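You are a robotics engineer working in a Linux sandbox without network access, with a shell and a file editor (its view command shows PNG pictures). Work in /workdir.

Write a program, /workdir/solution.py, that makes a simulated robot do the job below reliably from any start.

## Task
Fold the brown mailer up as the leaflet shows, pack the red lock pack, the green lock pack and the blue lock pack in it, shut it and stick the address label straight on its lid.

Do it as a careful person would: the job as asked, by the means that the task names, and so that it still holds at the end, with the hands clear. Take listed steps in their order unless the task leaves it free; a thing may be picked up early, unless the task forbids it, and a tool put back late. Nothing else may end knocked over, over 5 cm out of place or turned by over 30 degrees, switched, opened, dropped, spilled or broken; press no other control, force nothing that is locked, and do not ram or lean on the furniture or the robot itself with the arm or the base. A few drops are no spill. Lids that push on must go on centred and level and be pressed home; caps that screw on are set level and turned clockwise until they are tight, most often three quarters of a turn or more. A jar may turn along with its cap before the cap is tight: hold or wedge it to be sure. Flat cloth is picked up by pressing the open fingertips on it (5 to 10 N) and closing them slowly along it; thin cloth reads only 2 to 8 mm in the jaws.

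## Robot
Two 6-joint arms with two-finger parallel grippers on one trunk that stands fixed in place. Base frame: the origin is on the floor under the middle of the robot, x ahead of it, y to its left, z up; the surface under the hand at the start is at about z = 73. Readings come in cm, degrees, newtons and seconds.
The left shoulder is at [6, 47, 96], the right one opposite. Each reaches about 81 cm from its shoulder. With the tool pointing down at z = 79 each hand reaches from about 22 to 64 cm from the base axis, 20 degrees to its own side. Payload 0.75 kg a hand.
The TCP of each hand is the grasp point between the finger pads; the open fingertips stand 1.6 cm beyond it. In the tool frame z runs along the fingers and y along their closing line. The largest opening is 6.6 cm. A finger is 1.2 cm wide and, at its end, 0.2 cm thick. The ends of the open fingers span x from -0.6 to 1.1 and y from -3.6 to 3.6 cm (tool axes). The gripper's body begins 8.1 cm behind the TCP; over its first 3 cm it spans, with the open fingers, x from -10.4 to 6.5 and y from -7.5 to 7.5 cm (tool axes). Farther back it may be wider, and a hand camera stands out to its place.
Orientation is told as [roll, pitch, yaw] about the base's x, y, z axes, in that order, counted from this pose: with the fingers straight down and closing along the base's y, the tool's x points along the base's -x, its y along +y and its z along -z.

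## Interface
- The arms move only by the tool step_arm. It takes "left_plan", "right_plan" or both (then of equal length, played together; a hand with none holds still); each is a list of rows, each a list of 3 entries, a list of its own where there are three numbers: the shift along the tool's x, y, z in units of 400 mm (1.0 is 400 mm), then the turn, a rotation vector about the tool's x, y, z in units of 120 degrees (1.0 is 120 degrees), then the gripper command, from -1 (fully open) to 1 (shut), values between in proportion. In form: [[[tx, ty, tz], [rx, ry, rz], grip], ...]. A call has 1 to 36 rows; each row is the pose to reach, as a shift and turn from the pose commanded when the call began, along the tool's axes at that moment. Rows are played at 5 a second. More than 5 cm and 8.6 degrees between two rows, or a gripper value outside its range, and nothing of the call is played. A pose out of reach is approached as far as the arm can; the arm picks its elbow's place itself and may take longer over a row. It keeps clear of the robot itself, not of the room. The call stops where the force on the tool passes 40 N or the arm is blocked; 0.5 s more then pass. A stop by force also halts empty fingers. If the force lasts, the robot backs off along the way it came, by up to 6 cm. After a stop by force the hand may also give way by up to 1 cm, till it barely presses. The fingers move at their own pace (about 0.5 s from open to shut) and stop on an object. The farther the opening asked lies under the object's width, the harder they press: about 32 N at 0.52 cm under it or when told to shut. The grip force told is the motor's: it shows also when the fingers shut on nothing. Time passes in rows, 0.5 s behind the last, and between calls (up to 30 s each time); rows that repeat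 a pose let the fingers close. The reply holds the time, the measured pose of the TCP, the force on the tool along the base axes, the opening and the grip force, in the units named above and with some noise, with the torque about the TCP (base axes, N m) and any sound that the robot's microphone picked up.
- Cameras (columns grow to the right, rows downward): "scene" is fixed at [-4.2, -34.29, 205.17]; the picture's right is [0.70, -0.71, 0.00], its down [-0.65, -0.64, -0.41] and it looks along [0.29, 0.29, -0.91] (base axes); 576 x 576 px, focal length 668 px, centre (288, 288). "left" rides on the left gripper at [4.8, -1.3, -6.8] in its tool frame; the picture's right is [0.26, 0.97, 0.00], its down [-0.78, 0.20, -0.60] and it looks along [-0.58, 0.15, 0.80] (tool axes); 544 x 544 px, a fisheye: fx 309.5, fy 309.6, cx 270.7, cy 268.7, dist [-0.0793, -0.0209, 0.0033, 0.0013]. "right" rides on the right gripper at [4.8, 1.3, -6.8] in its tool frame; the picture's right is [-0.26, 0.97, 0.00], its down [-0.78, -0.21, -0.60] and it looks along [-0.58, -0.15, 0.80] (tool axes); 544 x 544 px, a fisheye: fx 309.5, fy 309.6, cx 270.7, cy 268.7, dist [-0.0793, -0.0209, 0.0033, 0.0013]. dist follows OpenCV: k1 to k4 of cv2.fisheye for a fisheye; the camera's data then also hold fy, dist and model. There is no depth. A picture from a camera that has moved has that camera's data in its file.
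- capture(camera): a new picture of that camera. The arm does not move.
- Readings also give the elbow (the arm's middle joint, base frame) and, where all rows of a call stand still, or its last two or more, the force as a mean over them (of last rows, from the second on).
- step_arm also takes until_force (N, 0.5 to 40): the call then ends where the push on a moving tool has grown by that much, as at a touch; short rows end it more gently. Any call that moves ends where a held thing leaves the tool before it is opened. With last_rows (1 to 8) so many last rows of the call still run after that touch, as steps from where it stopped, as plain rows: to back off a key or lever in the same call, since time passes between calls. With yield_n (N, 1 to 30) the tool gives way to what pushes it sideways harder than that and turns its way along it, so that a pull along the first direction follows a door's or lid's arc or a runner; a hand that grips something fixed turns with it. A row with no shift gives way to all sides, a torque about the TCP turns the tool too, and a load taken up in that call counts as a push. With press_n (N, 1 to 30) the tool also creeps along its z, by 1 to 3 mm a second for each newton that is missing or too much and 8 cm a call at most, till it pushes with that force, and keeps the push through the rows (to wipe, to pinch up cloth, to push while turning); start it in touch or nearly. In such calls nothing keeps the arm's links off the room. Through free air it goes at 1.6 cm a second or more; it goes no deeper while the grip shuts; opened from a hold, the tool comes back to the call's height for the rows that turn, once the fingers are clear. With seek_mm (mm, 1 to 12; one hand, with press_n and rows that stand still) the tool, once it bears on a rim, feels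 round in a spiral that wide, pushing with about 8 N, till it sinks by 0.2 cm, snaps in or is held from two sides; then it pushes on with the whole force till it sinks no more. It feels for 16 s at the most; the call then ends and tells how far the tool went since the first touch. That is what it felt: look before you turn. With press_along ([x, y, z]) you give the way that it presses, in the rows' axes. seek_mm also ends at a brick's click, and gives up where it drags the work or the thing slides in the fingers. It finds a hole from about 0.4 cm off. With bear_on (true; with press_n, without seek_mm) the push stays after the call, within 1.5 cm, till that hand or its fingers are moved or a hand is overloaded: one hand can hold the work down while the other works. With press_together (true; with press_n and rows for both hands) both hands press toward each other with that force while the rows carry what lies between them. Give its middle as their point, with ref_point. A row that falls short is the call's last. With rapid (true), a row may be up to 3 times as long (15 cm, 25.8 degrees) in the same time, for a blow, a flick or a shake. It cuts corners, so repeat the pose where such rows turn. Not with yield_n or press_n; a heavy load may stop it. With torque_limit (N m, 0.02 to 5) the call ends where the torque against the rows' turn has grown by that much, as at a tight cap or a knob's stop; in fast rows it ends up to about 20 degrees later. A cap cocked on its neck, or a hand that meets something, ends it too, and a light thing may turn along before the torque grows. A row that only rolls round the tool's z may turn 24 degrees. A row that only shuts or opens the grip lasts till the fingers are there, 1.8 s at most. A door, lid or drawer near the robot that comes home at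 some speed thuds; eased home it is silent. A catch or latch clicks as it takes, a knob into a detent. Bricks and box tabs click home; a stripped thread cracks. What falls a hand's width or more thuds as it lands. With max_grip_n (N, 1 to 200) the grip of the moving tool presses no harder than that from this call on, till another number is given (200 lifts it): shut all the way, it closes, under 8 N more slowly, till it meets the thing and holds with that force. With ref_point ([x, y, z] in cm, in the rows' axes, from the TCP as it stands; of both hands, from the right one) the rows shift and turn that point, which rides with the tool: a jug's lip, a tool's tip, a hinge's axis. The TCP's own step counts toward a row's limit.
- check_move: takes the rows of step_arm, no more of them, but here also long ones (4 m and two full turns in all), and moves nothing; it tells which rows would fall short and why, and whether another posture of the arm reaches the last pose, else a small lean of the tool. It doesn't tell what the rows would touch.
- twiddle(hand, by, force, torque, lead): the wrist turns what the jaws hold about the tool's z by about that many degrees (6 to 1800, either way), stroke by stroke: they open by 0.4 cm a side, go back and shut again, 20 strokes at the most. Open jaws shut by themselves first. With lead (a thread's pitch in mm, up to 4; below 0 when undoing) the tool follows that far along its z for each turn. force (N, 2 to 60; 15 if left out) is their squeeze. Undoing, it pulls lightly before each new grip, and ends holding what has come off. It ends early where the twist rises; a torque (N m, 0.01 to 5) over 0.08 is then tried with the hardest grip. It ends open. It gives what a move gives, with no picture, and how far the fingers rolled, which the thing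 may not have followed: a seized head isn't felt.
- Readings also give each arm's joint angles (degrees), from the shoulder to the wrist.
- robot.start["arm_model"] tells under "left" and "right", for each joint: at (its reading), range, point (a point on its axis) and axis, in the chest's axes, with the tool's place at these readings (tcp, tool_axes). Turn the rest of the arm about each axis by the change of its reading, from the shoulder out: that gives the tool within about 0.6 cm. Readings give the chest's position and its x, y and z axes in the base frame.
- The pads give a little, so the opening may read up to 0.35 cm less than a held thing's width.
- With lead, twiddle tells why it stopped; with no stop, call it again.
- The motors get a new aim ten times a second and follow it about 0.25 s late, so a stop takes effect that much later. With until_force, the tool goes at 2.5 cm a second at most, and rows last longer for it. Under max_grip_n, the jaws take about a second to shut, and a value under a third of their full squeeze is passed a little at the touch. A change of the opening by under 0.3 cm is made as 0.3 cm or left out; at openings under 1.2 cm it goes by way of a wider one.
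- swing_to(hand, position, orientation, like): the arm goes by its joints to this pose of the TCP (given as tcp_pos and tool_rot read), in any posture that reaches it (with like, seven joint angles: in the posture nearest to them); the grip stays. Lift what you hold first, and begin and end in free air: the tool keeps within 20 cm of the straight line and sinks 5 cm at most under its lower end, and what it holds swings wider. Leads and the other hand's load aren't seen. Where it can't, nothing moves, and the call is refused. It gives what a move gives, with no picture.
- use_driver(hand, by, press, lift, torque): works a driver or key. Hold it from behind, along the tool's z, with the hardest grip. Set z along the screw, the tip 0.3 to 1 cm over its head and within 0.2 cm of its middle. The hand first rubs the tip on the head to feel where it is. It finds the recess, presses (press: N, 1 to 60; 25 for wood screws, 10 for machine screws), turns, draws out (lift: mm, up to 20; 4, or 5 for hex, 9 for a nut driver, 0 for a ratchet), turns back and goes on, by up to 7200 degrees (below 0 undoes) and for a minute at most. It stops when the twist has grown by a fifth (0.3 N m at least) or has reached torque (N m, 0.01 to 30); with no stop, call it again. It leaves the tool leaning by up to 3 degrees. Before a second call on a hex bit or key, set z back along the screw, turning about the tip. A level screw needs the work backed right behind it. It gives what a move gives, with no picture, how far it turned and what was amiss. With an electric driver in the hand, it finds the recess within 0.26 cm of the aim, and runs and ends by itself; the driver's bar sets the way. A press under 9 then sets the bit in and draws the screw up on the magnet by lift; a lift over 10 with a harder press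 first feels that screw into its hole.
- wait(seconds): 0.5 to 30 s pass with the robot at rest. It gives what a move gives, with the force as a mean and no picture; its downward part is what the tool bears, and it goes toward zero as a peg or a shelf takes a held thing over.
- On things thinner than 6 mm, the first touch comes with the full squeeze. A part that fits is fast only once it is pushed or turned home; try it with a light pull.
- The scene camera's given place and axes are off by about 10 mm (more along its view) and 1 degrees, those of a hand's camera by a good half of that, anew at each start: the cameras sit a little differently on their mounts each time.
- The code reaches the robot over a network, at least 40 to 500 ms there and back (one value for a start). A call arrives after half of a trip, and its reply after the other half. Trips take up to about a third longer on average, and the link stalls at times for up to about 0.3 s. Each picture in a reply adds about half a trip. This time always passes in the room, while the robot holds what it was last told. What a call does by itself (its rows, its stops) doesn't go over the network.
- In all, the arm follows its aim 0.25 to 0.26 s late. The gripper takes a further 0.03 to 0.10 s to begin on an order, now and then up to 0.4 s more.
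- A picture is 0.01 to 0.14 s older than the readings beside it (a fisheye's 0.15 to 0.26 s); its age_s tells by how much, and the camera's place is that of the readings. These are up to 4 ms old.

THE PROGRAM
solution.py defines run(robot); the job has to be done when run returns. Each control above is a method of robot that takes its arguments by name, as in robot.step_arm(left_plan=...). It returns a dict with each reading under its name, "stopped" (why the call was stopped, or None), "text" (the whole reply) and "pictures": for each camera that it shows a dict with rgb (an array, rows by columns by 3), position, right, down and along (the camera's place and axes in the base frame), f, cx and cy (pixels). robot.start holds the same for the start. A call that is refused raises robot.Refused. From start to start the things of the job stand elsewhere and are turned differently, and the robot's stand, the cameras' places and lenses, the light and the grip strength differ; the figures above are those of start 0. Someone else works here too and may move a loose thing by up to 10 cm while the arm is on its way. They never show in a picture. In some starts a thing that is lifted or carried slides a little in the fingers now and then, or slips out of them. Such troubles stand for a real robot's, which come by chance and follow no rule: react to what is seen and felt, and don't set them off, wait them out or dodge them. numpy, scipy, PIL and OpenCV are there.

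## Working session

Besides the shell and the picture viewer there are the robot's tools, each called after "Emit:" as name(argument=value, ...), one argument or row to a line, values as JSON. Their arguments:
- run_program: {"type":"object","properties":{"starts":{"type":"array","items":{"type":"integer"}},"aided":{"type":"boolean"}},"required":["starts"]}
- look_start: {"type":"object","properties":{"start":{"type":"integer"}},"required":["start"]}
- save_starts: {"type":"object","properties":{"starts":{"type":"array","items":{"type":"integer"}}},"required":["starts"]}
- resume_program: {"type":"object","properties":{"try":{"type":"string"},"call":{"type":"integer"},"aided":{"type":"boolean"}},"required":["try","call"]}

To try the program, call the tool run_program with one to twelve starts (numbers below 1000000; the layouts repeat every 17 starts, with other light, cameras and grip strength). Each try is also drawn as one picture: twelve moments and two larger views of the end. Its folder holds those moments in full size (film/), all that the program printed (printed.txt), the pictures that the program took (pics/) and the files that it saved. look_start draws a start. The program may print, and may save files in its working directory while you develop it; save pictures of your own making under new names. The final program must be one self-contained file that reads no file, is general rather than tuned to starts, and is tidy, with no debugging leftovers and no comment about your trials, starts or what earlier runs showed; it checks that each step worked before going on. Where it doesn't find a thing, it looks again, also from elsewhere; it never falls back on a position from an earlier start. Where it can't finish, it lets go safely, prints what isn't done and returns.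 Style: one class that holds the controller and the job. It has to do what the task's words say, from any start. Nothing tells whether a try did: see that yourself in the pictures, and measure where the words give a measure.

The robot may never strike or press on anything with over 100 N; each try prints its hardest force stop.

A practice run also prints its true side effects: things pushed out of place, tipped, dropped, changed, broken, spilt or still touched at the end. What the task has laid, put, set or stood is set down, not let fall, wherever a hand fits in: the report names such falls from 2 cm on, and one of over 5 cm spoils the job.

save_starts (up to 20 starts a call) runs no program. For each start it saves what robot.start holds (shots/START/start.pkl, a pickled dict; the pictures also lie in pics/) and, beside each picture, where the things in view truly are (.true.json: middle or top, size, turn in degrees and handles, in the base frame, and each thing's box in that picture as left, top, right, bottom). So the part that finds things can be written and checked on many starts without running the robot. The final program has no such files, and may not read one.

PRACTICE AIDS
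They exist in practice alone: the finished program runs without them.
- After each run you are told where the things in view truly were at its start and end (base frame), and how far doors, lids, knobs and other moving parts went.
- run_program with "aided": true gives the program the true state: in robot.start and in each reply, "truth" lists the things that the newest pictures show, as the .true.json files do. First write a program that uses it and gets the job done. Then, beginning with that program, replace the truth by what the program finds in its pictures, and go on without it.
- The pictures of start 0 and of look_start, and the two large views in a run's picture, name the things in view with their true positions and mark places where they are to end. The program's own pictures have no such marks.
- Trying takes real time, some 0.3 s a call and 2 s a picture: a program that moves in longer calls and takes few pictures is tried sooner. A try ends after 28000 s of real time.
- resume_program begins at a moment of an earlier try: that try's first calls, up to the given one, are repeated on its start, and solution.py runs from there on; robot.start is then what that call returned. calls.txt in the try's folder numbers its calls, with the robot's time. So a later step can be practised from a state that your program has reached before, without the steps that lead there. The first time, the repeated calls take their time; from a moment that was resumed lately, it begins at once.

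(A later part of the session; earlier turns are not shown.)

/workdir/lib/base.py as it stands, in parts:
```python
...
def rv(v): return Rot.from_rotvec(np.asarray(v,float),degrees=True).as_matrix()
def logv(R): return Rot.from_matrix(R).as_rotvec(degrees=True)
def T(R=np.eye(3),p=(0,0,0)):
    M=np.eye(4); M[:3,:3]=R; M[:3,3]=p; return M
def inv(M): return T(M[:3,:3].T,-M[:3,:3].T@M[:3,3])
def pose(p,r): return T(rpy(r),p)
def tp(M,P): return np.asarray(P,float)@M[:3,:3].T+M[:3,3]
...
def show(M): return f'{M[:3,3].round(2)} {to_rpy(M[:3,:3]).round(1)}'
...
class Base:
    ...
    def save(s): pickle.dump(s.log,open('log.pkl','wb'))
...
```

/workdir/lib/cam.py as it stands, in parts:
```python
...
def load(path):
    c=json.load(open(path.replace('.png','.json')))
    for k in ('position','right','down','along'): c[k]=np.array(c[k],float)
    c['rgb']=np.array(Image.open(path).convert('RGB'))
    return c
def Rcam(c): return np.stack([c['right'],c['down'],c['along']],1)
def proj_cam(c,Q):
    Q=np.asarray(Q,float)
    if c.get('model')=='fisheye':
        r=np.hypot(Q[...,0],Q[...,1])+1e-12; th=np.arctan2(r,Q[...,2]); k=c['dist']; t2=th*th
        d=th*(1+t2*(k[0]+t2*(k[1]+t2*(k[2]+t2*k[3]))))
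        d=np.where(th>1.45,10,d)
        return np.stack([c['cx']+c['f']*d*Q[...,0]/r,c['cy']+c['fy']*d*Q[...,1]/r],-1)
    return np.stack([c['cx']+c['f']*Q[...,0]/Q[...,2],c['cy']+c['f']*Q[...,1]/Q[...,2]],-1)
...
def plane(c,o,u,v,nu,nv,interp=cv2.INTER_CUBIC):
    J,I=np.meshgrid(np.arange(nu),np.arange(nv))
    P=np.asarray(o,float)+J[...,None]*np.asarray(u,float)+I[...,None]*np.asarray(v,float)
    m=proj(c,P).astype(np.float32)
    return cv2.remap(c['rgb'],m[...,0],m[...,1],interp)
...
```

Emit:
run_program(
  starts=[4],
  aided=true,
)

```text
start 4: the program ran to its end; ended at 99 s after 70 calls; force stops 0; side effects: none; picture: runs/003_start4/film.png
truly, at the start (base frame, cm): brown mailer middle [28.7, -3.6, 73.1], turned -103.0 degrees; red lock pack middle [26.3, 26.7, 74.0], turned -96.0 degrees; brown mailer inside top [29.1, -3.6, 73.3], turned -103.0 degrees; green lock pack middle [37.5, 25.1, 74.0], turned 89.0 degrees; blue lock pack middle [45.9, 14.7, 74.0], turned -88.0 degrees; address label middle [49.5, -35.0, 80.5], turned -111.0 degrees; brown mailer left inner wall middle [33.1, 15.4, 73.1], turned to 0.0 degrees (shut 90.0, open 0.0); brown mailer left wall top middle [32.3, 12.0, 73.1], turned to 0.0 degrees (shut 90.0, open 0.0); brown mailer left back ear middle [40.0, 5.7, 73.1], turned to 0.0 degrees (shut 90.0, open 0.0); brown mailer left outer wall middle [31.5, 8.6, 73.1], turned to -0.0 degrees (shut 90.0, open 0.0); brown mailer right back ear middle [34.7, -16.9, 73.1], turned to 0.0 degrees (shut 90.0, open 0.0); brown mailer left lid wing middle [48.6, 2.6, 73.1], turned to 0.0 degrees (shut 90.0, open 0.0); brown mailer right outer wall middle [25.8, -15.7, 73.1], turned to -0.0 degrees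 (shut 90.0, open 0.0); brown mailer right wall top middle [25.0, -19.1, 73.1], turned to 0.0 degrees (shut 90.0, open 0.0); brown mailer back wall middle [37.5, -5.6, 73.1], turned to -0.0 degrees (shut 90.0, open 0.0); brown mailer right inner wall middle [24.3, -22.5, 73.1], turned to 0.0 degrees (shut 90.0, open 0.0)
truly, at the end (base frame, cm): brown mailer middle [28.7, -3.6, 73.1], turned -103.0 degrees; red lock pack middle [26.3, 26.7, 74.0], turned -96.0 degrees; brown mailer inside top [29.1, -3.6, 73.3], turned -103.0 degrees; green lock pack middle [37.5, 25.1, 74.0], turned 89.0 degrees; blue lock pack middle [45.9, 14.7, 74.0], turned -88.0 degrees; address label middle [49.5, -35.0, 80.5], turned -111.0 degrees; brown mailer left wall top middle [32.3, 12.0, 73.1], turned to 0.0 degrees (shut 90.0, open 0.0); brown mailer left inner wall middle [33.1, 15.4, 73.1], turned to 0.0 degrees (shut 90.0, open 0.0); brown mailer left outer wall middle [31.5, 8.6, 73.1], turned to -0.0 degrees (shut 90.0, open 0.0); brown mailer left back ear middle [40.0, 5.7, 73.1], turned to 0.0 degrees (shut 90.0, open 0.0); brown mailer right back ear middle [34.7, -16.9, 73.1], turned to 0.0 degrees (shut 90.0, open 0.0); brown mailer right lid wing middle [43.8, -17.9, 73.1], turned to 0.0 degrees (shut 90.0, open 0.0); brown mailer left front ear middle [22.7, 9.8, 73.1], turned to -0.0 degrees (shut 90.0, open 0.0); brown mailer right outer wall middle [25.8, -15.7, 73.1], turned to -0.0 degrees (shut 90.0, open 0.0); brown mailer back wall middle [37.5, -5.6, 73.1], turned to -0.0 degrees (shut 90.0, open 0.0); brown mailer right wall top middle [25.0, -19.1, 73.1], turned to 0.0 degrees (shut 90.0, open 0.0)
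truly, parts that move: brown mailer left inner wall turns from 90 (shut) to 0 (open) degrees: 0 at the start, 0 to 0 on the way, 0 at the end; brown mailer left wall top turns from 90 (shut) to 0 (open) degrees: 0 at the start, 0 to 0 on the way, 0 at the end; brown mailer left back ear turns from 90 (shut) to 0 (open) degrees: 0 at the start, 0 to 0 on the way, 0 at the end; brown mailer left outer wall turns from 90 (shut) to 0 (open) degrees: -0 at the start, -0 to -0 on the way, -0 at the end; brown mailer right back ear turns from 90 (shut) to 0 (open) degrees: 0 at the start, 0 to 0 on the way, 0 at the end; brown mailer left lid wing turns from 90 (shut) to 0 (open) degrees: 0 at the start, 0 to 0 on the way, 0 at the end; brown mailer right outer wall turns from 90 (shut) to 0 (open) degrees: -0 at the start, -0 to -0 on the way, -0 at the end; brown mailer right wall top turns from 90 (shut) to 0 (open) degrees: 0 at the start, 0 to 0 on the way, 0 at the end
 6.8  99.91] [ 0.5 29.   0.5] F [-9.1  7.4 -1.7] w 6.6  left hand out of reach, approached as far as the arm can: row 10 (row 10: joint 5 at its end (1 is at the shoulder); short by 0.9 cm and 1.0 degrees)
[46.9] l cmd [36.  0. 94.] [ 0. 30.  0.] got [35.97  6.13 99.18] [ 0.2 28.8  0.4] F [-5.2  4.2  0.1] w 6.6  left hand out of reach, approached as far as the arm can: row 1 (row 1: joint 5 at its end (1 is at the shoulder); short by 1.2 cm and 0.0 degrees)
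[48.3] l cmd [42.  4. 92.] [-0. 35. -0.] got [36.02  6.02 98.54] [ 0.6 29.3  0.5] F [ 1.8 -1.   0.8] w 6.6  left hand out of reach, approached as far as the arm can: row 1 (row 1: joint 5 at its end (1 is at the shoulder); short by 1.8 cm and 1.0 degrees)
[50.9] l cmd [30. 14. 88.] [-0. 25. -0.] got [29.7  13.88 87.07] [ 0.6 26.1  0.2] F [ 1.3 -1.1 -4.9] w 6.6 
[53.9] l cmd [28. -4. 86.] [ 0.  0. -0.] got [28.12 -3.98 86.42] [-0.4 -0.4 -0.2] F [-6.4 14.9 -1. ] w 6.6 
[57.3] l cmd [28. 12. 86.] [  0.   0. -60.] got [27.89 11.89 85.44] [  0.   -0.1 -59.9] F [ 6.1 -9.9 -2.7] w 6.6 
[59.8] l cmd [32. 14. 84.] [  0.   0. -90.] got [31.99 13.92 84.36] [  0.3  -0.9 -89.9] F [-2.3  3.1  2.4] w 6.6 
[62.7] l cmd [36.  4. 88.] [   0.    0. -130.] got [35.97  4.05 88.54] [   0.8   -0.3 -129.7] F [-7.8 12.1 -0.5] w 6.6 
[65.7] l cmd [32. 12. 86.] [  0. -20. -90.] got [32.16 11.83 85.57] [ -0.2 -20.2 -90.3] F [ 8.  -8.1 -3.8] w 6.6 
[68.1] l cmd [32.  5. 84.] [  0. -45. -90.] got [32.34  4.52 84.64] [  1.5 -46.2 -91.3] F [ 0.3 -1.4  2.4] w 6.6 
[71.5] l cmd [30.  8. 86.] [  0.   0. -45.] got [30.09  7.98 86.34] [ -0.2  -0.9 -45.2] F [-4.6  7.5 -0.3] w 6.6 
[75.7] l cmd [28.  8. 88.] [ 0.  0. 45.] got [28.07  7.91 87.5 ] [ 0.   0.  44.8] F [  6.4 -11.4  -2.1] w 6.6 
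[78.9] l cmd [32.  8. 86.] [-30.   0.   0.] got [32.08  7.68 86.29] [-30.9  -0.3   0. ] F [ 2.1 -3.6  0.4] w 6.6 
[81.5] l cmd [32. 18. 95.] [-0. 10. -0.] got [31.89 18.25 94.47] [ 0.  10.7 -0.3] F [-0.2  0.9 -5.3] w 6.6 
[85.9] l cmd [36. 12. 92.] [0. 0. 0.] got [35.82 12.2  92.5 ] [-0.6 -0.1 -0.1] F [-5.5  5.3 -0.3] w 6.6 
[85.9] r cmd [ 36. -16.  94.] [ -0. -30.  90.] got [ 35.86 -16.48  93.76] [  0.2 -30.6  89.8] F [-5.6 -4.9  0.5] w 6.6 
[90.5] l cmd [36. 12. 92.] [ 0.  0. 90.] got [35.98 12.02 92.28] [-0.4  0.6 89.8] F [-2.5  3.5 -0.6] w 6.6 
[93.2] l cmd [36. 12. 92.] [ 0.  0. 90.] got [35.99 12.02 92.27] [-0.4  0.6 89.8] F [0.8 0.  0.9] w 0.0 
[97.7] l cmd [36. 12. 92.] [0. 0. 0.] got [36.05 11.96 92.24] [-1.  -0.3  0. ] F [-2.8  2.7  0. ] w 0.0
```

```bash
cd /workdir && cat > lib/view.py <<'EOF'
import pickle,sys,glob,numpy as np,cv2
from PIL import Image, ImageDraw
def rundir(n=None):
    return sorted(glob.glob('/workdir/runs/*'))[-1] if n is None else glob.glob(f'/workdir/runs/{int(n):03d}_*')[0]
def log(n=None): return pickle.load(open(rundir(n)+'/log.pkl','rb'))
def sheet(ims,cols=4,size=None,names=None,out='/workdir/tmp/a.png'):
    size=size or 1600//cols
    t=[]
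    for i,im in enumerate(ims):
        sc=size/max(im.shape[:2])
        a=cv2.resize(np.ascontiguousarray(im),None,fx=sc,fy=sc,interpolation=cv2.INTER_AREA if sc<1 else cv2.INTER_CUBIC)
        c=np.zeros((size if im.shape[0]>=im.shape[1] else a.shape[0],size,3),np.uint8); c[:min(size,a.shape[0]),:min(size,a.shape[1])]=a[:size,:size]
        cv2.putText(c,str(names[i] if names else i),(3,14),0,0.5,(255,255,0),1); t.append(c)
    H=max(x.shape[0] for x in t); t=[np.pad(x,((0,H-x.shape[0]),(0,0),(0,0))) for x in t]
    while len(t)%cols: t.append(np.zeros_like(t[0]))
    Image.fromarray(np.vstack([np.hstack(t[i:i+cols]) for i in range(0,len(t),cols)])).save(out)
def up(e,gamma=1):
    im=e['pic']['rgb']; im=im if e['cam']=='scene' else im[::-1,::-1]
    return im if gamma==1 else (255*(im/255.)**gamma).astype(np.uint8)
if __name__=='__main__':
    a=sys.argv[1:]
    L=log(None if not a or a[0]=='-' else a[0])
    idx=eval(a[1]) if len(a)>1 else range(len(L))
    cols=int(a[2]) if len(a)>2 else 4
    size=int(a[3]) if len(a)>3 else None
    sheet([up(L[i],0.75) for i in idx],cols,size,names=[f"{i} {L[i]['cam']} {L[i]['tag']}" for i in idx])
EOF
python3 lib/view.py 3 "[28,30,32,33,34,29]" 3 600; cp tmp/a.png tmp/b.png; python3 lib/view.py 3 "range(14)" 5 320
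```

```text
(no output)
```

View /workdir/tmp/b.png

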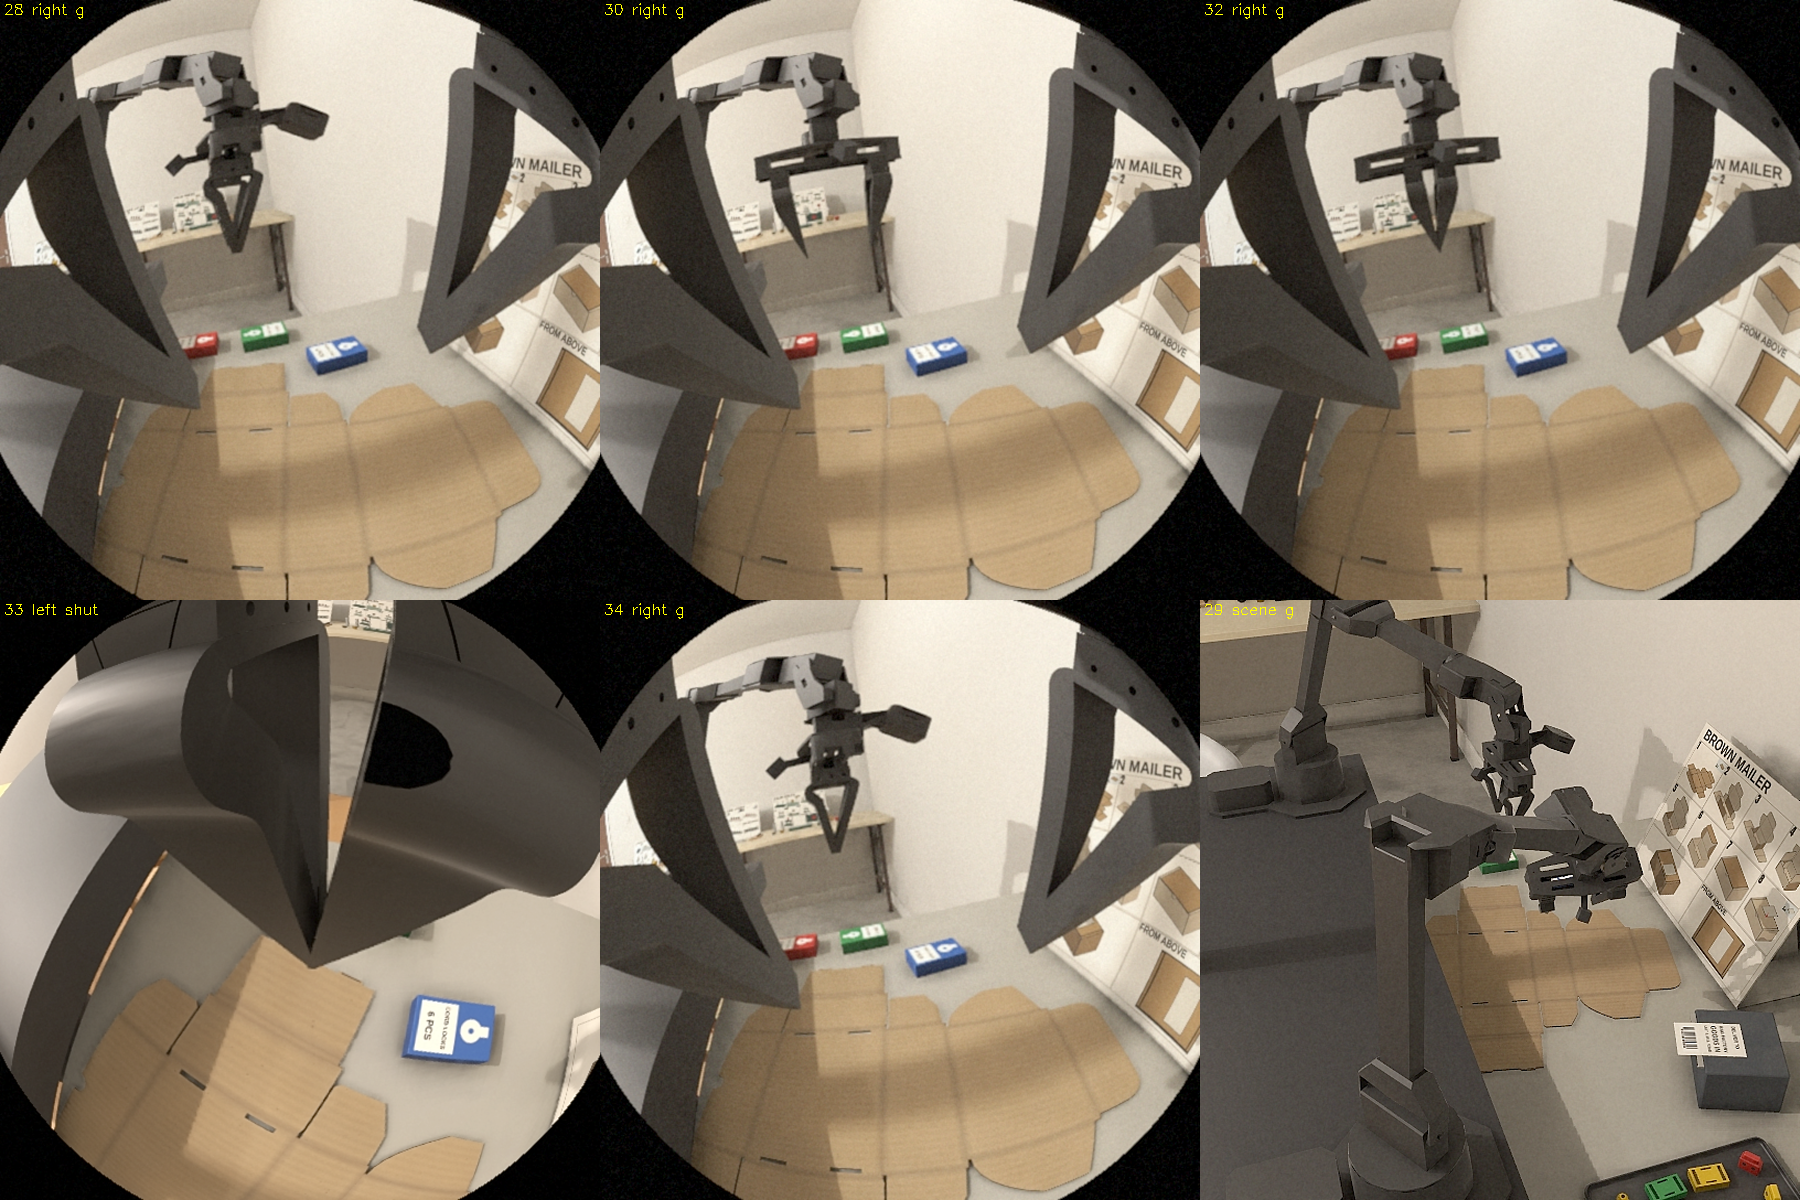

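View /workdir/tmp/a.png

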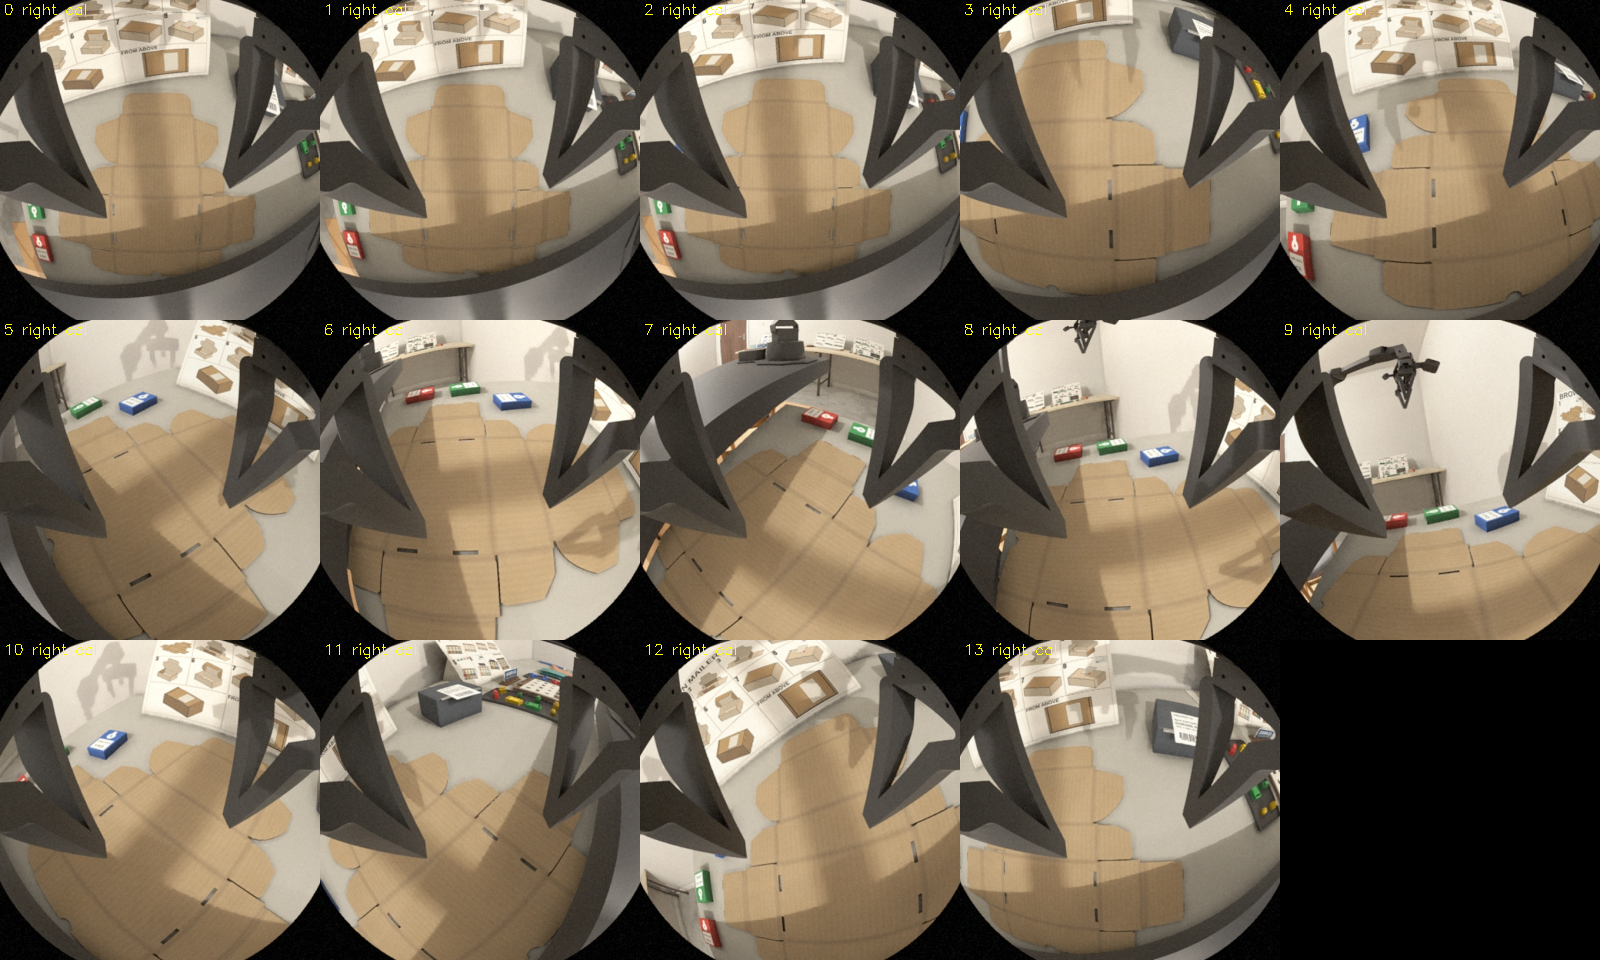

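```bash
cd /workdir && cat > lib/fit0.py <<'EOF'
import sys; sys.path.insert(0,'/workdir/lib')
from base import *
from cam import *
import view
from scipy.optimize import least_squares
from scipy.ndimage import map_coordinates, gaussian_filter
HALF=[(-12.15,1.2),(-12.15,9.0),(-11.6,12.4),(-10.5,14.2),(-6.5,14.2),(-5.9,14.2),(-5.9,15.6),(-5.55,16.3),(-5.55,22.3),(5.55,22.3),(5.55,16.3),(5.9,15.6),(5.9,14.2),(6.5,14.2),(10.5,14.2),(11.6,12.4),(12.15,9.0),(12.5,8.5),(13.5,10.3),(15,11.6),(17.2,12.8),(20.5,12.8),(23.1,8.5),(23.7,7.8),(27.3,7.8),(28.7,7.2),(29.3,5.8),(29.3,0)]
def samples(half,ds=0.5):
    P=[];N=[]
    for a,b in zip(half[:-1],half[1:]):
        a=np.array(a);b=np.array(b);L=np.linalg.norm(b-a); 
        if L<1: continue
        t=(b-a)/L; n=np.array([-t[1],t[0]])
        for u in np.arange(0.35,L-0.3,ds):
            for sg in(1,-1): P.append((a+u*t)*[1,sg]); N.append(n*[1,sg])
    return np.array(P),np.array(N)
def campose(c): return T(Rot.from_matrix(Rcam(c)).as_matrix(),c['position'])
def withpose(c,M): return dict(c,position=M[:3,3],right=M[:3,0],down=M[:3,1],along=M[:3,2])
def fit(c,B,half=HALF,ranges=(30,30,20,12,8,5,4,4)):
    P,N=samples(half); f=gaussian_filter(c['rgb'].astype(np.float32),(0.8,0.8,0))
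    br=np.log((f[...,0]+4)/(f[...,2]+4)); lum=f.mean(-1)
    C=campose(c)
    for rg in ranges:
        loc=tp(inv(B),C[:3,3]); front=((loc[:2]-P)*N).sum(1)>0
        P3=np.c_[P,np.where(front,0.0,0.3)]; W=tp(B,P3); W2=tp(B,P3+0.05*np.c_[-N[:,1],N[:,0],0*N[:,0]]); W3=tp(B,P3+0.05*np.c_[N,0*N[:,0]])
        pr=lambda M,X:proj_cam(c,tp(inv(M),X))
        u=pr(C,W); t=pr(C,W2)-u; n=np.c_[t[:,1],-t[:,0]]; n/=np.linalg.norm(n,axis=1)[:,None]+1e-9; n*=np.sign(((pr(C,W3)-u)*n).sum(1))[:,None]
        k=np.arange(-rg-4,rg+4.1,0.5); S=u[:,None]+k[None,:,None]*n[:,None]
        g=lambda im:map_coordinates(im,[S[...,1],S[...,0]],order=1,cval=0)
        b=g(br); l=g(lum)
        d=b[:,:-8]-b[:,8:]; d1=(b[:,2:-6]-b[:,6:-2])
        okk=(l[:,8:]>0.75*l[:,:-8])&(l[:,8:]>45)&(b[:,8:]<0.45)&(b[:,:-8]>0.5)
        sc=np.where(okk,d+d1,0); j=sc.argmax(1); ok=(sc.max(1)>0.45)&(np.hypot(*(u-[c['cx'],c['cy']]).T)<275)
        tgt=u+k[4:-4][j][:,None]*n
        def res(x):
            M=C@T(rv(x[:3]),x[3:]); return np.r_[((pr(M,W[ok])-tgt[ok])*n[ok]).sum(1),x[3:]*(1 if rg>10 else 0.1)*10]
        r=least_squares(res,np.zeros(6),loss='cauchy',f_scale=max(1,rg/6)); C=C@T(rv(r.x[:3]),r.x[3:])
    return C,ok.sum(),np.median(np.abs(r.fun[:-3])),u[ok],tgt[ok]
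if __name__=='__main__':
    L=view.log(3); B=T(rv([0,0,-13.2]),[28.7,-3.6,73.0]); ims=[];out=[];tops=[]
    for i,e in enumerate(L[:28]):
        c=e['pic']; C,n,m,u,t=fit(c,B); C0=campose(c); h=e['cam']
        Tm=pose(e['o'][h+'_tcp_pos'],e['o'][h+'_tool_rot']); Tt=C@inv(C0)@Tm; D=inv(Tm)@Tt
        print(i,h,n,round(m,2),show(Tm),'| tool err',D[:3,3],logv(D[:3,:3]),'| base',Tt[:3,3]-Tm[:3,3],logv(Tt[:3,:3]@Tm[:3,:3].T))
        out.append(C)
        c2=withpose(c,inv(B)@C); im=plane(c2,[32,25,0.3],[0,-0.04,0],[-0.04,0,0],1250,1175); ims.append(im)
    pickle.dump(out,open('tmp/c3.pkl','wb'))
    view.sheet(ims,7,260)
    np.save('tmp/ims.npy',np.array(ims))
EOF
python3 lib/fit0.py
```

```text
0 right 206 0.57 [35.72 -6.49 99.91] [-0.6 28.4 -0.4] | tool err [-0.04  0.68 -0.9 ] [-4.16 -1.69 -2.6 ] | base [0.47 0.69 0.76] [ 4.89 -1.7   0.33]
1 right 196 0.5 [ 35.83  -6.26 100.09] [ 0.1 28.  -0.3] | tool err [-0.25  0.34  0.15] [-2.59  0.1  -1.78] | base [ 0.15  0.34 -0.25] [3.12 0.08 0.35]
2 right 190 0.61 [35.98 -6.   99.13] [-0.1 28.5 -0.4] | tool err [-0.29  0.58  0.57] [-1.68  0.82 -1.24] | base [-0.02  0.58 -0.64] [2.07 0.8  0.28]
3 right 106 0.41 [ 30.02 -13.96  87.18] [ 0.1 26.1  0.2] | tool err [-0.62  1.16 -0.22] [-2.25  0.5   0.27] | base [ 0.65  1.16 -0.08] [ 1.9   0.51 -1.23]
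4 right 132 0.5 [28.1   3.52 85.91] [0.2 0.  0.2] | tool err [-0.27  0.23 -0.19] [-2.84  1.09 -0.09] | base [0.27 0.23 0.19] [2.83 1.1  0.09]
5 right 101 0.55 [ 27.89 -11.99  85.24] [ 0.1  0.4 60.2] | tool err [-0.76 -0.36  0.92] [-2.27 -3.69 -1.04] | base [ 0.69  0.48 -0.92] [4.34 0.14 1.02]
6 right 120 0.5 [ 31.87 -14.1   83.75] [ 0.2 -0.3 90. ] | tool err [-0.65  0.05 -0.15] [-0.69 -2.75  0.  ] | base [-0.05  0.65  0.15] [ 2.75  0.69 -0.01]
7 right 90 0.5 [36.08 -4.44 88.06] [ -0.4  -0.5 129.9] | tool err [-0.75  1.03  0.31] [ 2.65 -3.79  1.1 ] | base [-1.27 -0.08 -0.31] [ 4.61  0.41 -1.1 ]
8 right 102 0.49 [ 31.85 -11.84  85.29] [  0.5 -19.8  90.5] | tool err [-0.67 -0.21 -0.4 ] [ 0.54 -2.31  0.55] | base [0.21 0.5  0.61] [ 2.31 -0.3  -0.72]
9 right 108 0.5 [32.38 -5.03 84.59] [ -0.9 -45.8  90.8] | tool err [-0.11 -0.78 -0.69] [ 0.94 -0.92  1.  ] | base [ 0.78 -0.42  0.56] [ 0.93  0.06 -1.36]
10 right 118 0.88 [30.13 -8.29 86.  ] [ 0.3 -0.4 45.1] | tool err [-1.13  0.81 -0.16] [-2.11 -0.79  0.7 ] | base [0.22 1.37 0.17] [ 2.05  0.94 -0.68]
11 right 78 0.55 [28.25 -8.24 86.98] [ -0.5  -0.1 -45. ] | tool err [-0.07  1.29  0.27] [0.72 1.62 1.99] | base [ 0.96  0.86 -0.28] [ 0.62  1.64 -2.  ]
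12 right 123 0.53 [32.03 -7.84 86.13] [31.  -0.1  0.3] | tool err [-1.29 -0.05 -0.58] [-2.15 -0.74  0.75] | base [ 1.29 -0.33  0.47] [ 2.15 -0.23 -1.02]
13 right 91 0.56 [ 31.68 -17.83  93.73] [-0.1 11.1  0.2] | tool err [-0.5   1.17 -0.11] [-1.95  0.16  0.4 ] | base [0.51 1.18 0.01] [ 1.83  0.17 -0.77]
14 left 196 0.53 [36.03  6.8  99.91] [ 0.5 29.   0.5] | tool err [ 0.49 -0.54 -0.81] [ 3.7  -0.66  1.27] | base [-0.03 -0.55  0.94] [-3.85 -0.68  0.68]
15 left 182 0.52 [35.97  6.13 99.18] [ 0.2 28.8  0.4] | tool err [ 0.16 -0.17  0.37] [1.91 1.6  0.19] | base [-0.32 -0.17 -0.25] [-1.77  1.58  0.76]
16 left 183 0.5 [36.02  6.02 98.54] [ 0.6 29.3  0.5] | tool err [ 0.37 -0.19 -0.17] [2.18 1.11 0.53] | base [-0.24 -0.2   0.33] [-2.16  1.1   0.61]
17 left 82 0.57 [29.7  13.88 87.07] [ 0.6 26.1  0.2] | tool err [ 0.28 -0.56  0.73] [ 2.21  0.4  -1.68] | base [-0.57 -0.56 -0.53] [-1.24  0.38  2.48]
18 left 135 0.49 [28.12 -3.98 86.42] [-0.4 -0.4 -0.2] | tool err [0.09 0.   0.69] [ 1.83  2.37 -2.29] | base [-0.09 -0.   -0.69] [-1.84  2.39  2.26]
19 left 170 0.53 [27.89 11.89 85.44] [  0.   -0.1 -59.9] | tool err [-0.66 -0.08  0.5 ] [ 2.17 -0.37 -3.46] | base [ 0.26 -0.62 -0.5 ] [-1.41  1.7   3.46]
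20 left 146 0.51 [31.99 13.92 84.36] [  0.3  -0.9 -89.9] | tool err [-0.76  0.4   0.41] [ 1.47 -1.54 -3.31] | base [ 0.4  -0.77 -0.39] [-1.56  1.51  3.28]
21 left 166 0.5 [35.97  4.05 88.54] [   0.8   -0.3 -129.7] | tool err [-0.85  0.83  0.47] [ 0.31 -2.36 -1.96] | base [ 0.1  -1.19 -0.46] [-1.64  1.77  1.92]
22 left 158 0.53 [32.16 11.83 85.57] [ -0.2 -20.2 -90.3] | tool err [-0.86  0.92  0.46] [ 0.13 -1.6  -3.56] | base [ 0.91 -0.97 -0.14] [-1.58  1.37  3.3 ]
23 left 171 0.51 [32.34  4.52 84.64] [  1.5 -46.2 -91.3] | tool err [-0.28  1.65  0.14] [-1.82 -0.77 -3.52] | base [ 1.64 -0.3   0.13] [-0.84  1.28  3.73]
24 left 171 0.52 [30.09  7.98 86.34] [ -0.2  -0.9 -45.2] | tool err [-0.47 -0.18  0.61] [ 2.22  0.09 -2.83] | base [ 0.21 -0.47 -0.6 ] [-1.52  1.68  2.8 ]
25 left 59 0.48 [28.07  7.91 87.5 ] [ 0.   0.  44.8] | tool err [1.05 0.59 0.93] [ 0.47  0.82 -2.17] | base [-1.16 -0.32 -0.93] [-0.92  0.25  2.17]
26 left 123 0.77 [32.08  7.68 86.29] [-30.9  -0.3   0. ] | tool err [-0.54 -0.35  0.43] [ 0.91 -1.09 -4.36] | base [ 0.54 -0.52 -0.19] [-0.94  1.31  4.29]
27 left 82 0.52 [31.89 18.25 94.47] [ 0.  10.7 -0.3] | tool err [ 1.1  -0.54  0.29] [ 2.08 -0.51 -2.45] | base [-1.14 -0.54 -0.08] [-1.59 -0.51  2.79]
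```

View /workdir/tmp/a.png

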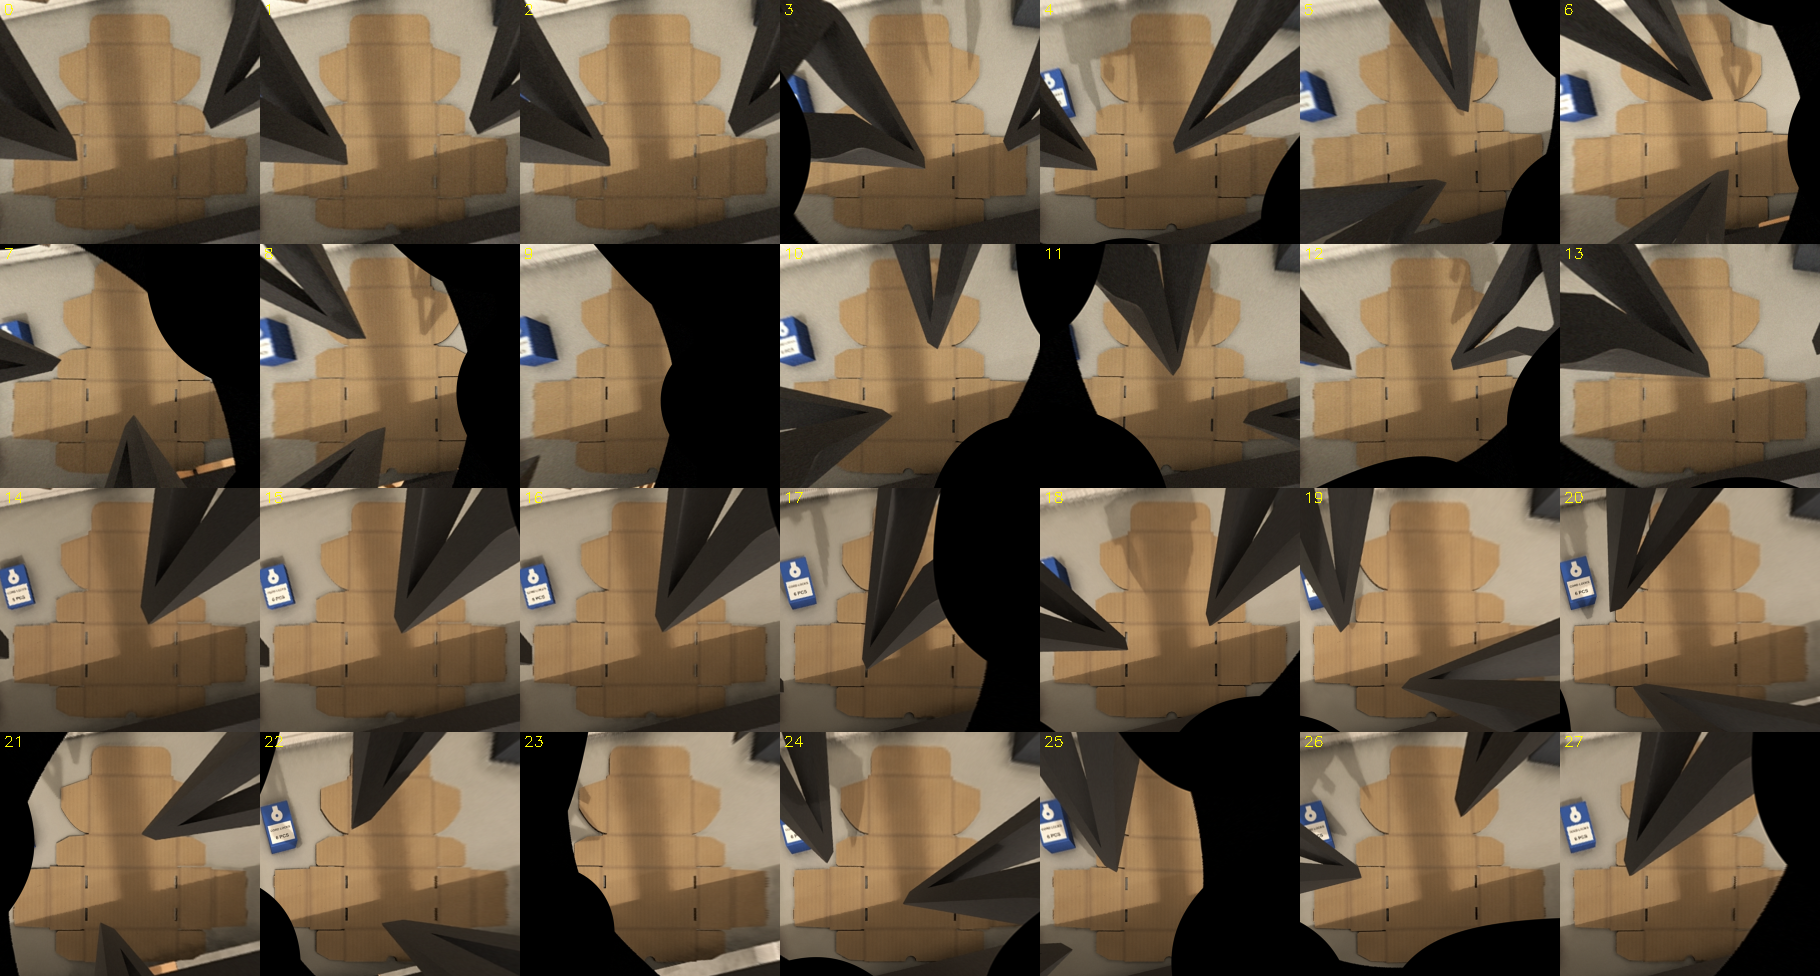

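```bash
cd /workdir && cat > tmp/mos.py <<'EOF'
import sys; sys.path.insert(0,'/workdir/lib')
from fit0 import *
L=view.log(3); B=T(rv([0,0,-13.2]),[28.7,-3.6,73.0]); Cs=pickle.load(open('tmp/c3.pkl','rb'))
acc=0;wsum=0;s=36
for e,C in zip(L,Cs):
    c2=withpose(e['pic'],inv(B)@C); loc=c2['position']
    for sg in (1,-1):
        im=plane(c2,[31,0,0.3],[0,sg/s,0],[-1/s,0,0],24*s,45*s).astype(np.float32)
        J,I=np.meshgrid(np.arange(24*s),np.arange(45*s)); X=31-I/s;Y=sg*J/s
        d2=(X-loc[0])**2+(Y-loc[1])**2+loc[2]**2; w=(loc[2]/d2**1.5)**2.5*(loc[2]/d2**.5)**4
        g=cv2.GaussianBlur(im,(0,0),4); bad=((g.mean(-1)<62)&(g[...,0]<1.5*g[...,2]+5))|(g.mean(-1)<25)
        bad=cv2.morphologyEx(bad.astype(np.uint8),cv2.MORPH_OPEN,np.ones((25,25)))
        w=w*(1-cv2.dilate(bad,np.ones((41,41))))
        nrm=cv2.GaussianBlur(im[...,0],(0,0),40)[...,None]+5
        acc=acc+w[...,None]*im/nrm*170; wsum=wsum+w
m=np.clip(acc/(wsum[...,None]+1e-30),0,255).astype(np.uint8)
m=np.ascontiguousarray(np.rot90(m,-1))  # columns: X from -14, rows: Y
np.save('tmp/mos.npy',m)
for x in range(-14,31):
    cv2.putText(m,str(x),(int((x+14)*s)-4,12),0,0.4,(0,0,255)); 
    for y in range(24): cv2.circle(m,(int((x+14)*s)-1,y*s),1,(0,0,255),-1)
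for y in range(24): cv2.putText(m,str(y),(2,y*s+4),0,0.4,(0,0,255))
for x,y in HALF: cv2.circle(m,(int((x+14)*s)-1,int(y*s)),3,(255,0,0),1)
Image.fromarray(m).save('tmp/a.png')
EOF
python3 tmp/mos.py
```

```text
(no output)
```

View /workdir/tmp/a.png

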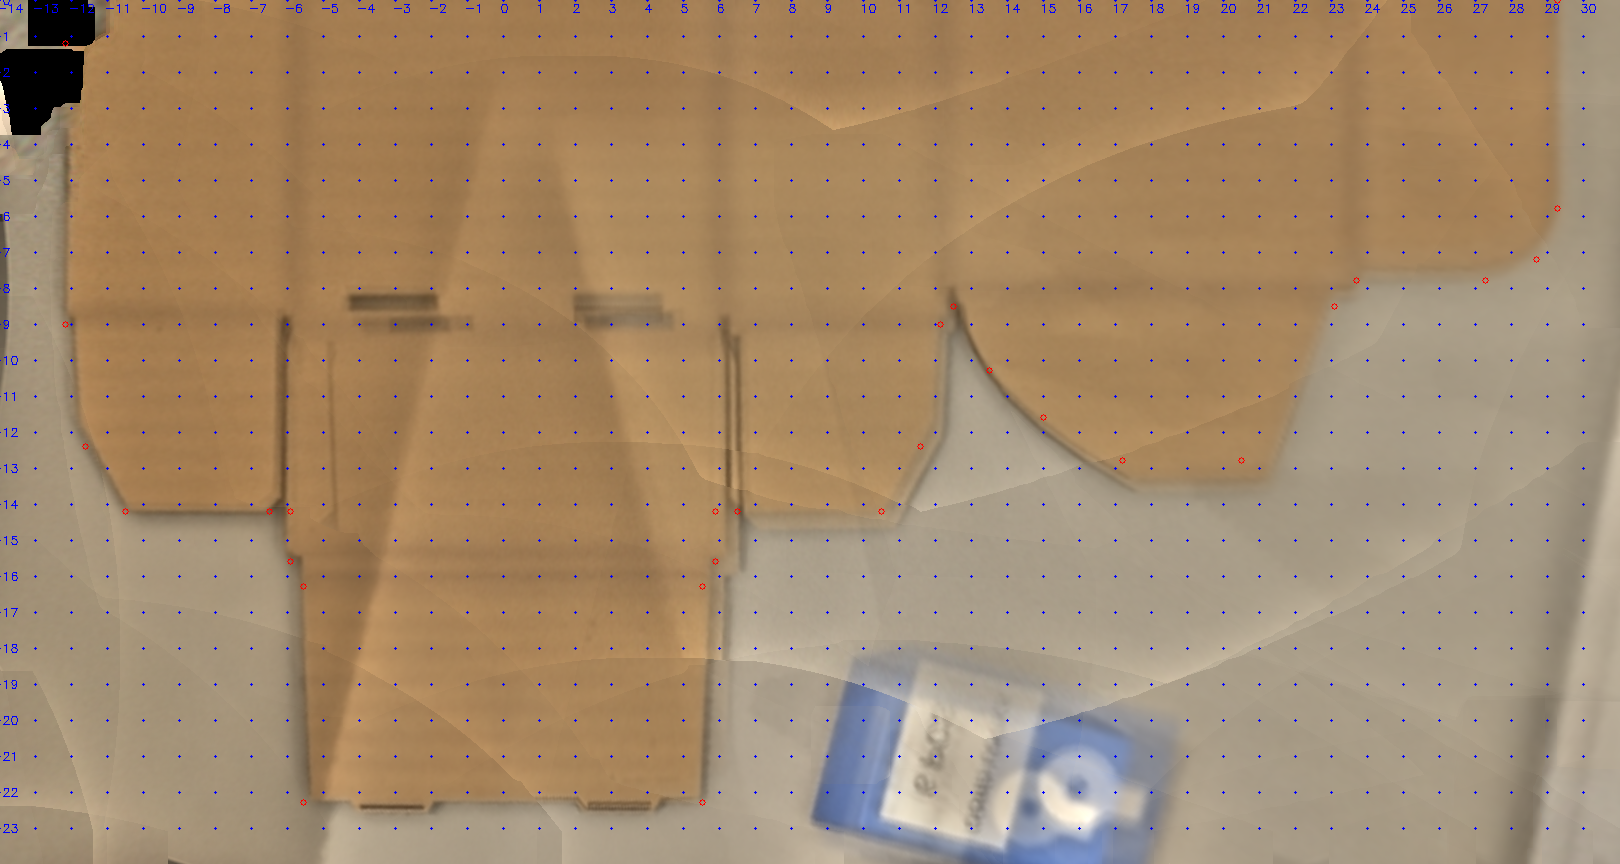

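```bash
cd /workdir && python3 - <<'EOF'
import re
s=open('lib/fit0.py').read()
s=re.sub(r'HALF=.*\n','HALF=[(-12.2,1.3),(-12.2,9.0),(-11.9,12.1),(-10.55,14.4),(-6.6,14.4),(-6.05,14.3),(-6.05,15.6),(-5.7,16.3),(-5.5,22.55),(-4.3,22.55),(-4.1,22.9),(-2.2,22.9),(-1.9,22.55),(1.9,22.55),(2.2,22.9),(4.1,22.9),(4.3,22.55),(5.5,22.55),(5.7,16.3),(6.05,15.6),(6.05,14.3),(6.6,14.4),(10.55,14.4),(11.9,12.1),(12.2,9.0),(12.55,8.5),(13.1,10.0),(14.2,11.35),(15.6,12.45),(17.5,13.6),(21.1,13.6),(22.95,8.5),(23.7,7.75),(27.4,7.75),(28.8,7.2),(29.35,5.8),(29.35,0)]\n',s,1)
open('lib/fit0.py','w').write(s)
s=open('tmp/mos.py').read()
s=s.replace("for e,C in zip(L,Cs):","for i,(e,C) in enumerate(zip(L,Cs)):\n    if i in (7,9,11,23,25,13,27): continue")
open('tmp/mos.py','w').write(s)
EOF
python3 lib/fit0.py | cut -d'|' -f1,3; python3 tmp/mos.py
```

```text
0 right 216 0.47 [35.72 -6.49 99.91] [-0.6 28.4 -0.4] | base [1.01 0.67 1.04] [ 4.86 -0.79  0.23]
1 right 205 0.48 [ 35.83  -6.26 100.09] [ 0.1 28.  -0.3] | base [0.62 0.28 0.02] [3.18 0.88 0.2 ]
2 right 196 0.46 [35.98 -6.   99.13] [-0.1 28.5 -0.4] | base [ 0.6   0.38 -0.39] [2.36 1.81 0.24]
3 right 105 0.48 [ 30.02 -13.96  87.18] [ 0.1 26.1  0.2] | base [ 0.56  0.78 -0.04] [ 2.39  0.46 -1.24]
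4 right 141 0.45 [28.1   3.52 85.91] [0.2 0.  0.2] | base [0.29 0.45 0.33] [2.74 1.28 0.11]
5 right 119 0.04 [ 27.89 -11.99  85.24] [ 0.1  0.4 60.2] | base [-0.1   1.1   0.19] [ 2.56  0.58 -0.85]
6 right 133 0.36 [ 31.87 -14.1   83.75] [ 0.2 -0.3 90. ] | base [-0.35  0.9   0.15] [ 2.86  0.22 -0.66]
7 right 91 0.4 [36.08 -4.44 88.06] [ -0.4  -0.5 129.9] | base [-0.68  0.32  0.12] [3.79 0.76 0.16]
8 right 105 0.4 [ 31.85 -11.84  85.29] [  0.5 -19.8  90.5] | base [0.06 0.45 0.56] [ 2.72 -0.53 -1.07]
9 right 107 0.02 [32.38 -5.03 84.59] [ -0.9 -45.8  90.8] | base [ 0.66 -0.31  0.67] [ 0.96 -0.31 -1.51]
10 right 132 0.09 [30.13 -8.29 86.  ] [ 0.3 -0.4 45.1] | base [0.13 0.89 0.24] [ 2.78  0.77 -0.51]
11 right 90 0.44 [28.25 -8.24 86.98] [ -0.5  -0.1 -45. ] | base [0.49 0.3  0.27] [ 2.18  1.33 -0.94]
12 right 134 0.47 [32.03 -7.84 86.13] [31.  -0.1  0.3] | base [ 1.03 -0.09  0.44] [ 2.27 -0.77 -1.54]
13 right 98 0.43 [ 31.68 -17.83  93.73] [-0.1 11.1  0.2] | base [0.72 0.52 0.24] [ 2.77  0.87 -0.62]
14 left 201 0.48 [36.03  6.8  99.91] [ 0.5 29.   0.5] | base [0.55 0.02 1.07] [-4.46  0.28  0.85]
15 left 189 0.49 [35.97  6.13 99.18] [ 0.2 28.8  0.4] | base [ 0.13  0.37 -0.11] [-2.39  2.37  0.91]
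16 left 188 0.49 [36.02  6.02 98.54] [ 0.6 29.3  0.5] | base [0.16 0.4  0.43] [-2.85  1.81  0.8 ]
17 left 83 0.45 [29.7  13.88 87.07] [ 0.6 26.1  0.2] | base [-0.4  -0.59 -0.02] [0.06 1.06 3.27]
18 left 139 0.46 [28.12 -3.98 86.42] [-0.4 -0.4 -0.2] | base [-0.02  0.08 -0.55] [-1.8   2.6   2.27]
19 left 181 0.48 [27.89 11.89 85.44] [  0.   -0.1 -59.9] | base [ 0.3  -0.28 -0.23] [-1.65  2.18  3.27]
20 left 149 0.48 [31.99 13.92 84.36] [  0.3  -0.9 -89.9] | base [ 0.53 -0.49 -0.18] [-1.63  1.76  3.05]
21 left 174 0.48 [35.97  4.05 88.54] [   0.8   -0.3 -129.7] | base [ 0.15 -0.84 -0.43] [-2.16  1.97  2.21]
22 left 165 0.47 [32.16 11.83 85.57] [ -0.2 -20.2 -90.3] | base [ 0.97 -0.63 -0.07] [-1.87  1.5   3.39]
23 left 179 0.45 [32.34  4.52 84.64] [  1.5 -46.2 -91.3] | base [ 1.78 -0.16  0.08] [-1.26  1.43  3.5 ]
24 left 180 0.04 [30.09  7.98 86.34] [ -0.2  -0.9 -45.2] | base [ 0.45  0.07 -0.52] [-2.25  2.25  2.51]
25 left 59 0.21 [28.07  7.91 87.5 ] [ 0.   0.  44.8] | base [-0.33 -0.41 -0.31] [-0.84  3.    3.37]
26 left 139 0.1 [32.08  7.68 86.29] [-30.9  -0.3   0. ] | base [ 0.82  0.04 -0.19] [-1.92  1.87  3.54]
27 left 86 0.5 [31.89 18.25 94.47] [ 0.  10.7 -0.3] | base [ 0.03  0.01 -0.05] [-2.28  2.12  2.61]<stdin>:3: DeprecationWarning: 'count' is passed as positional argument
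```

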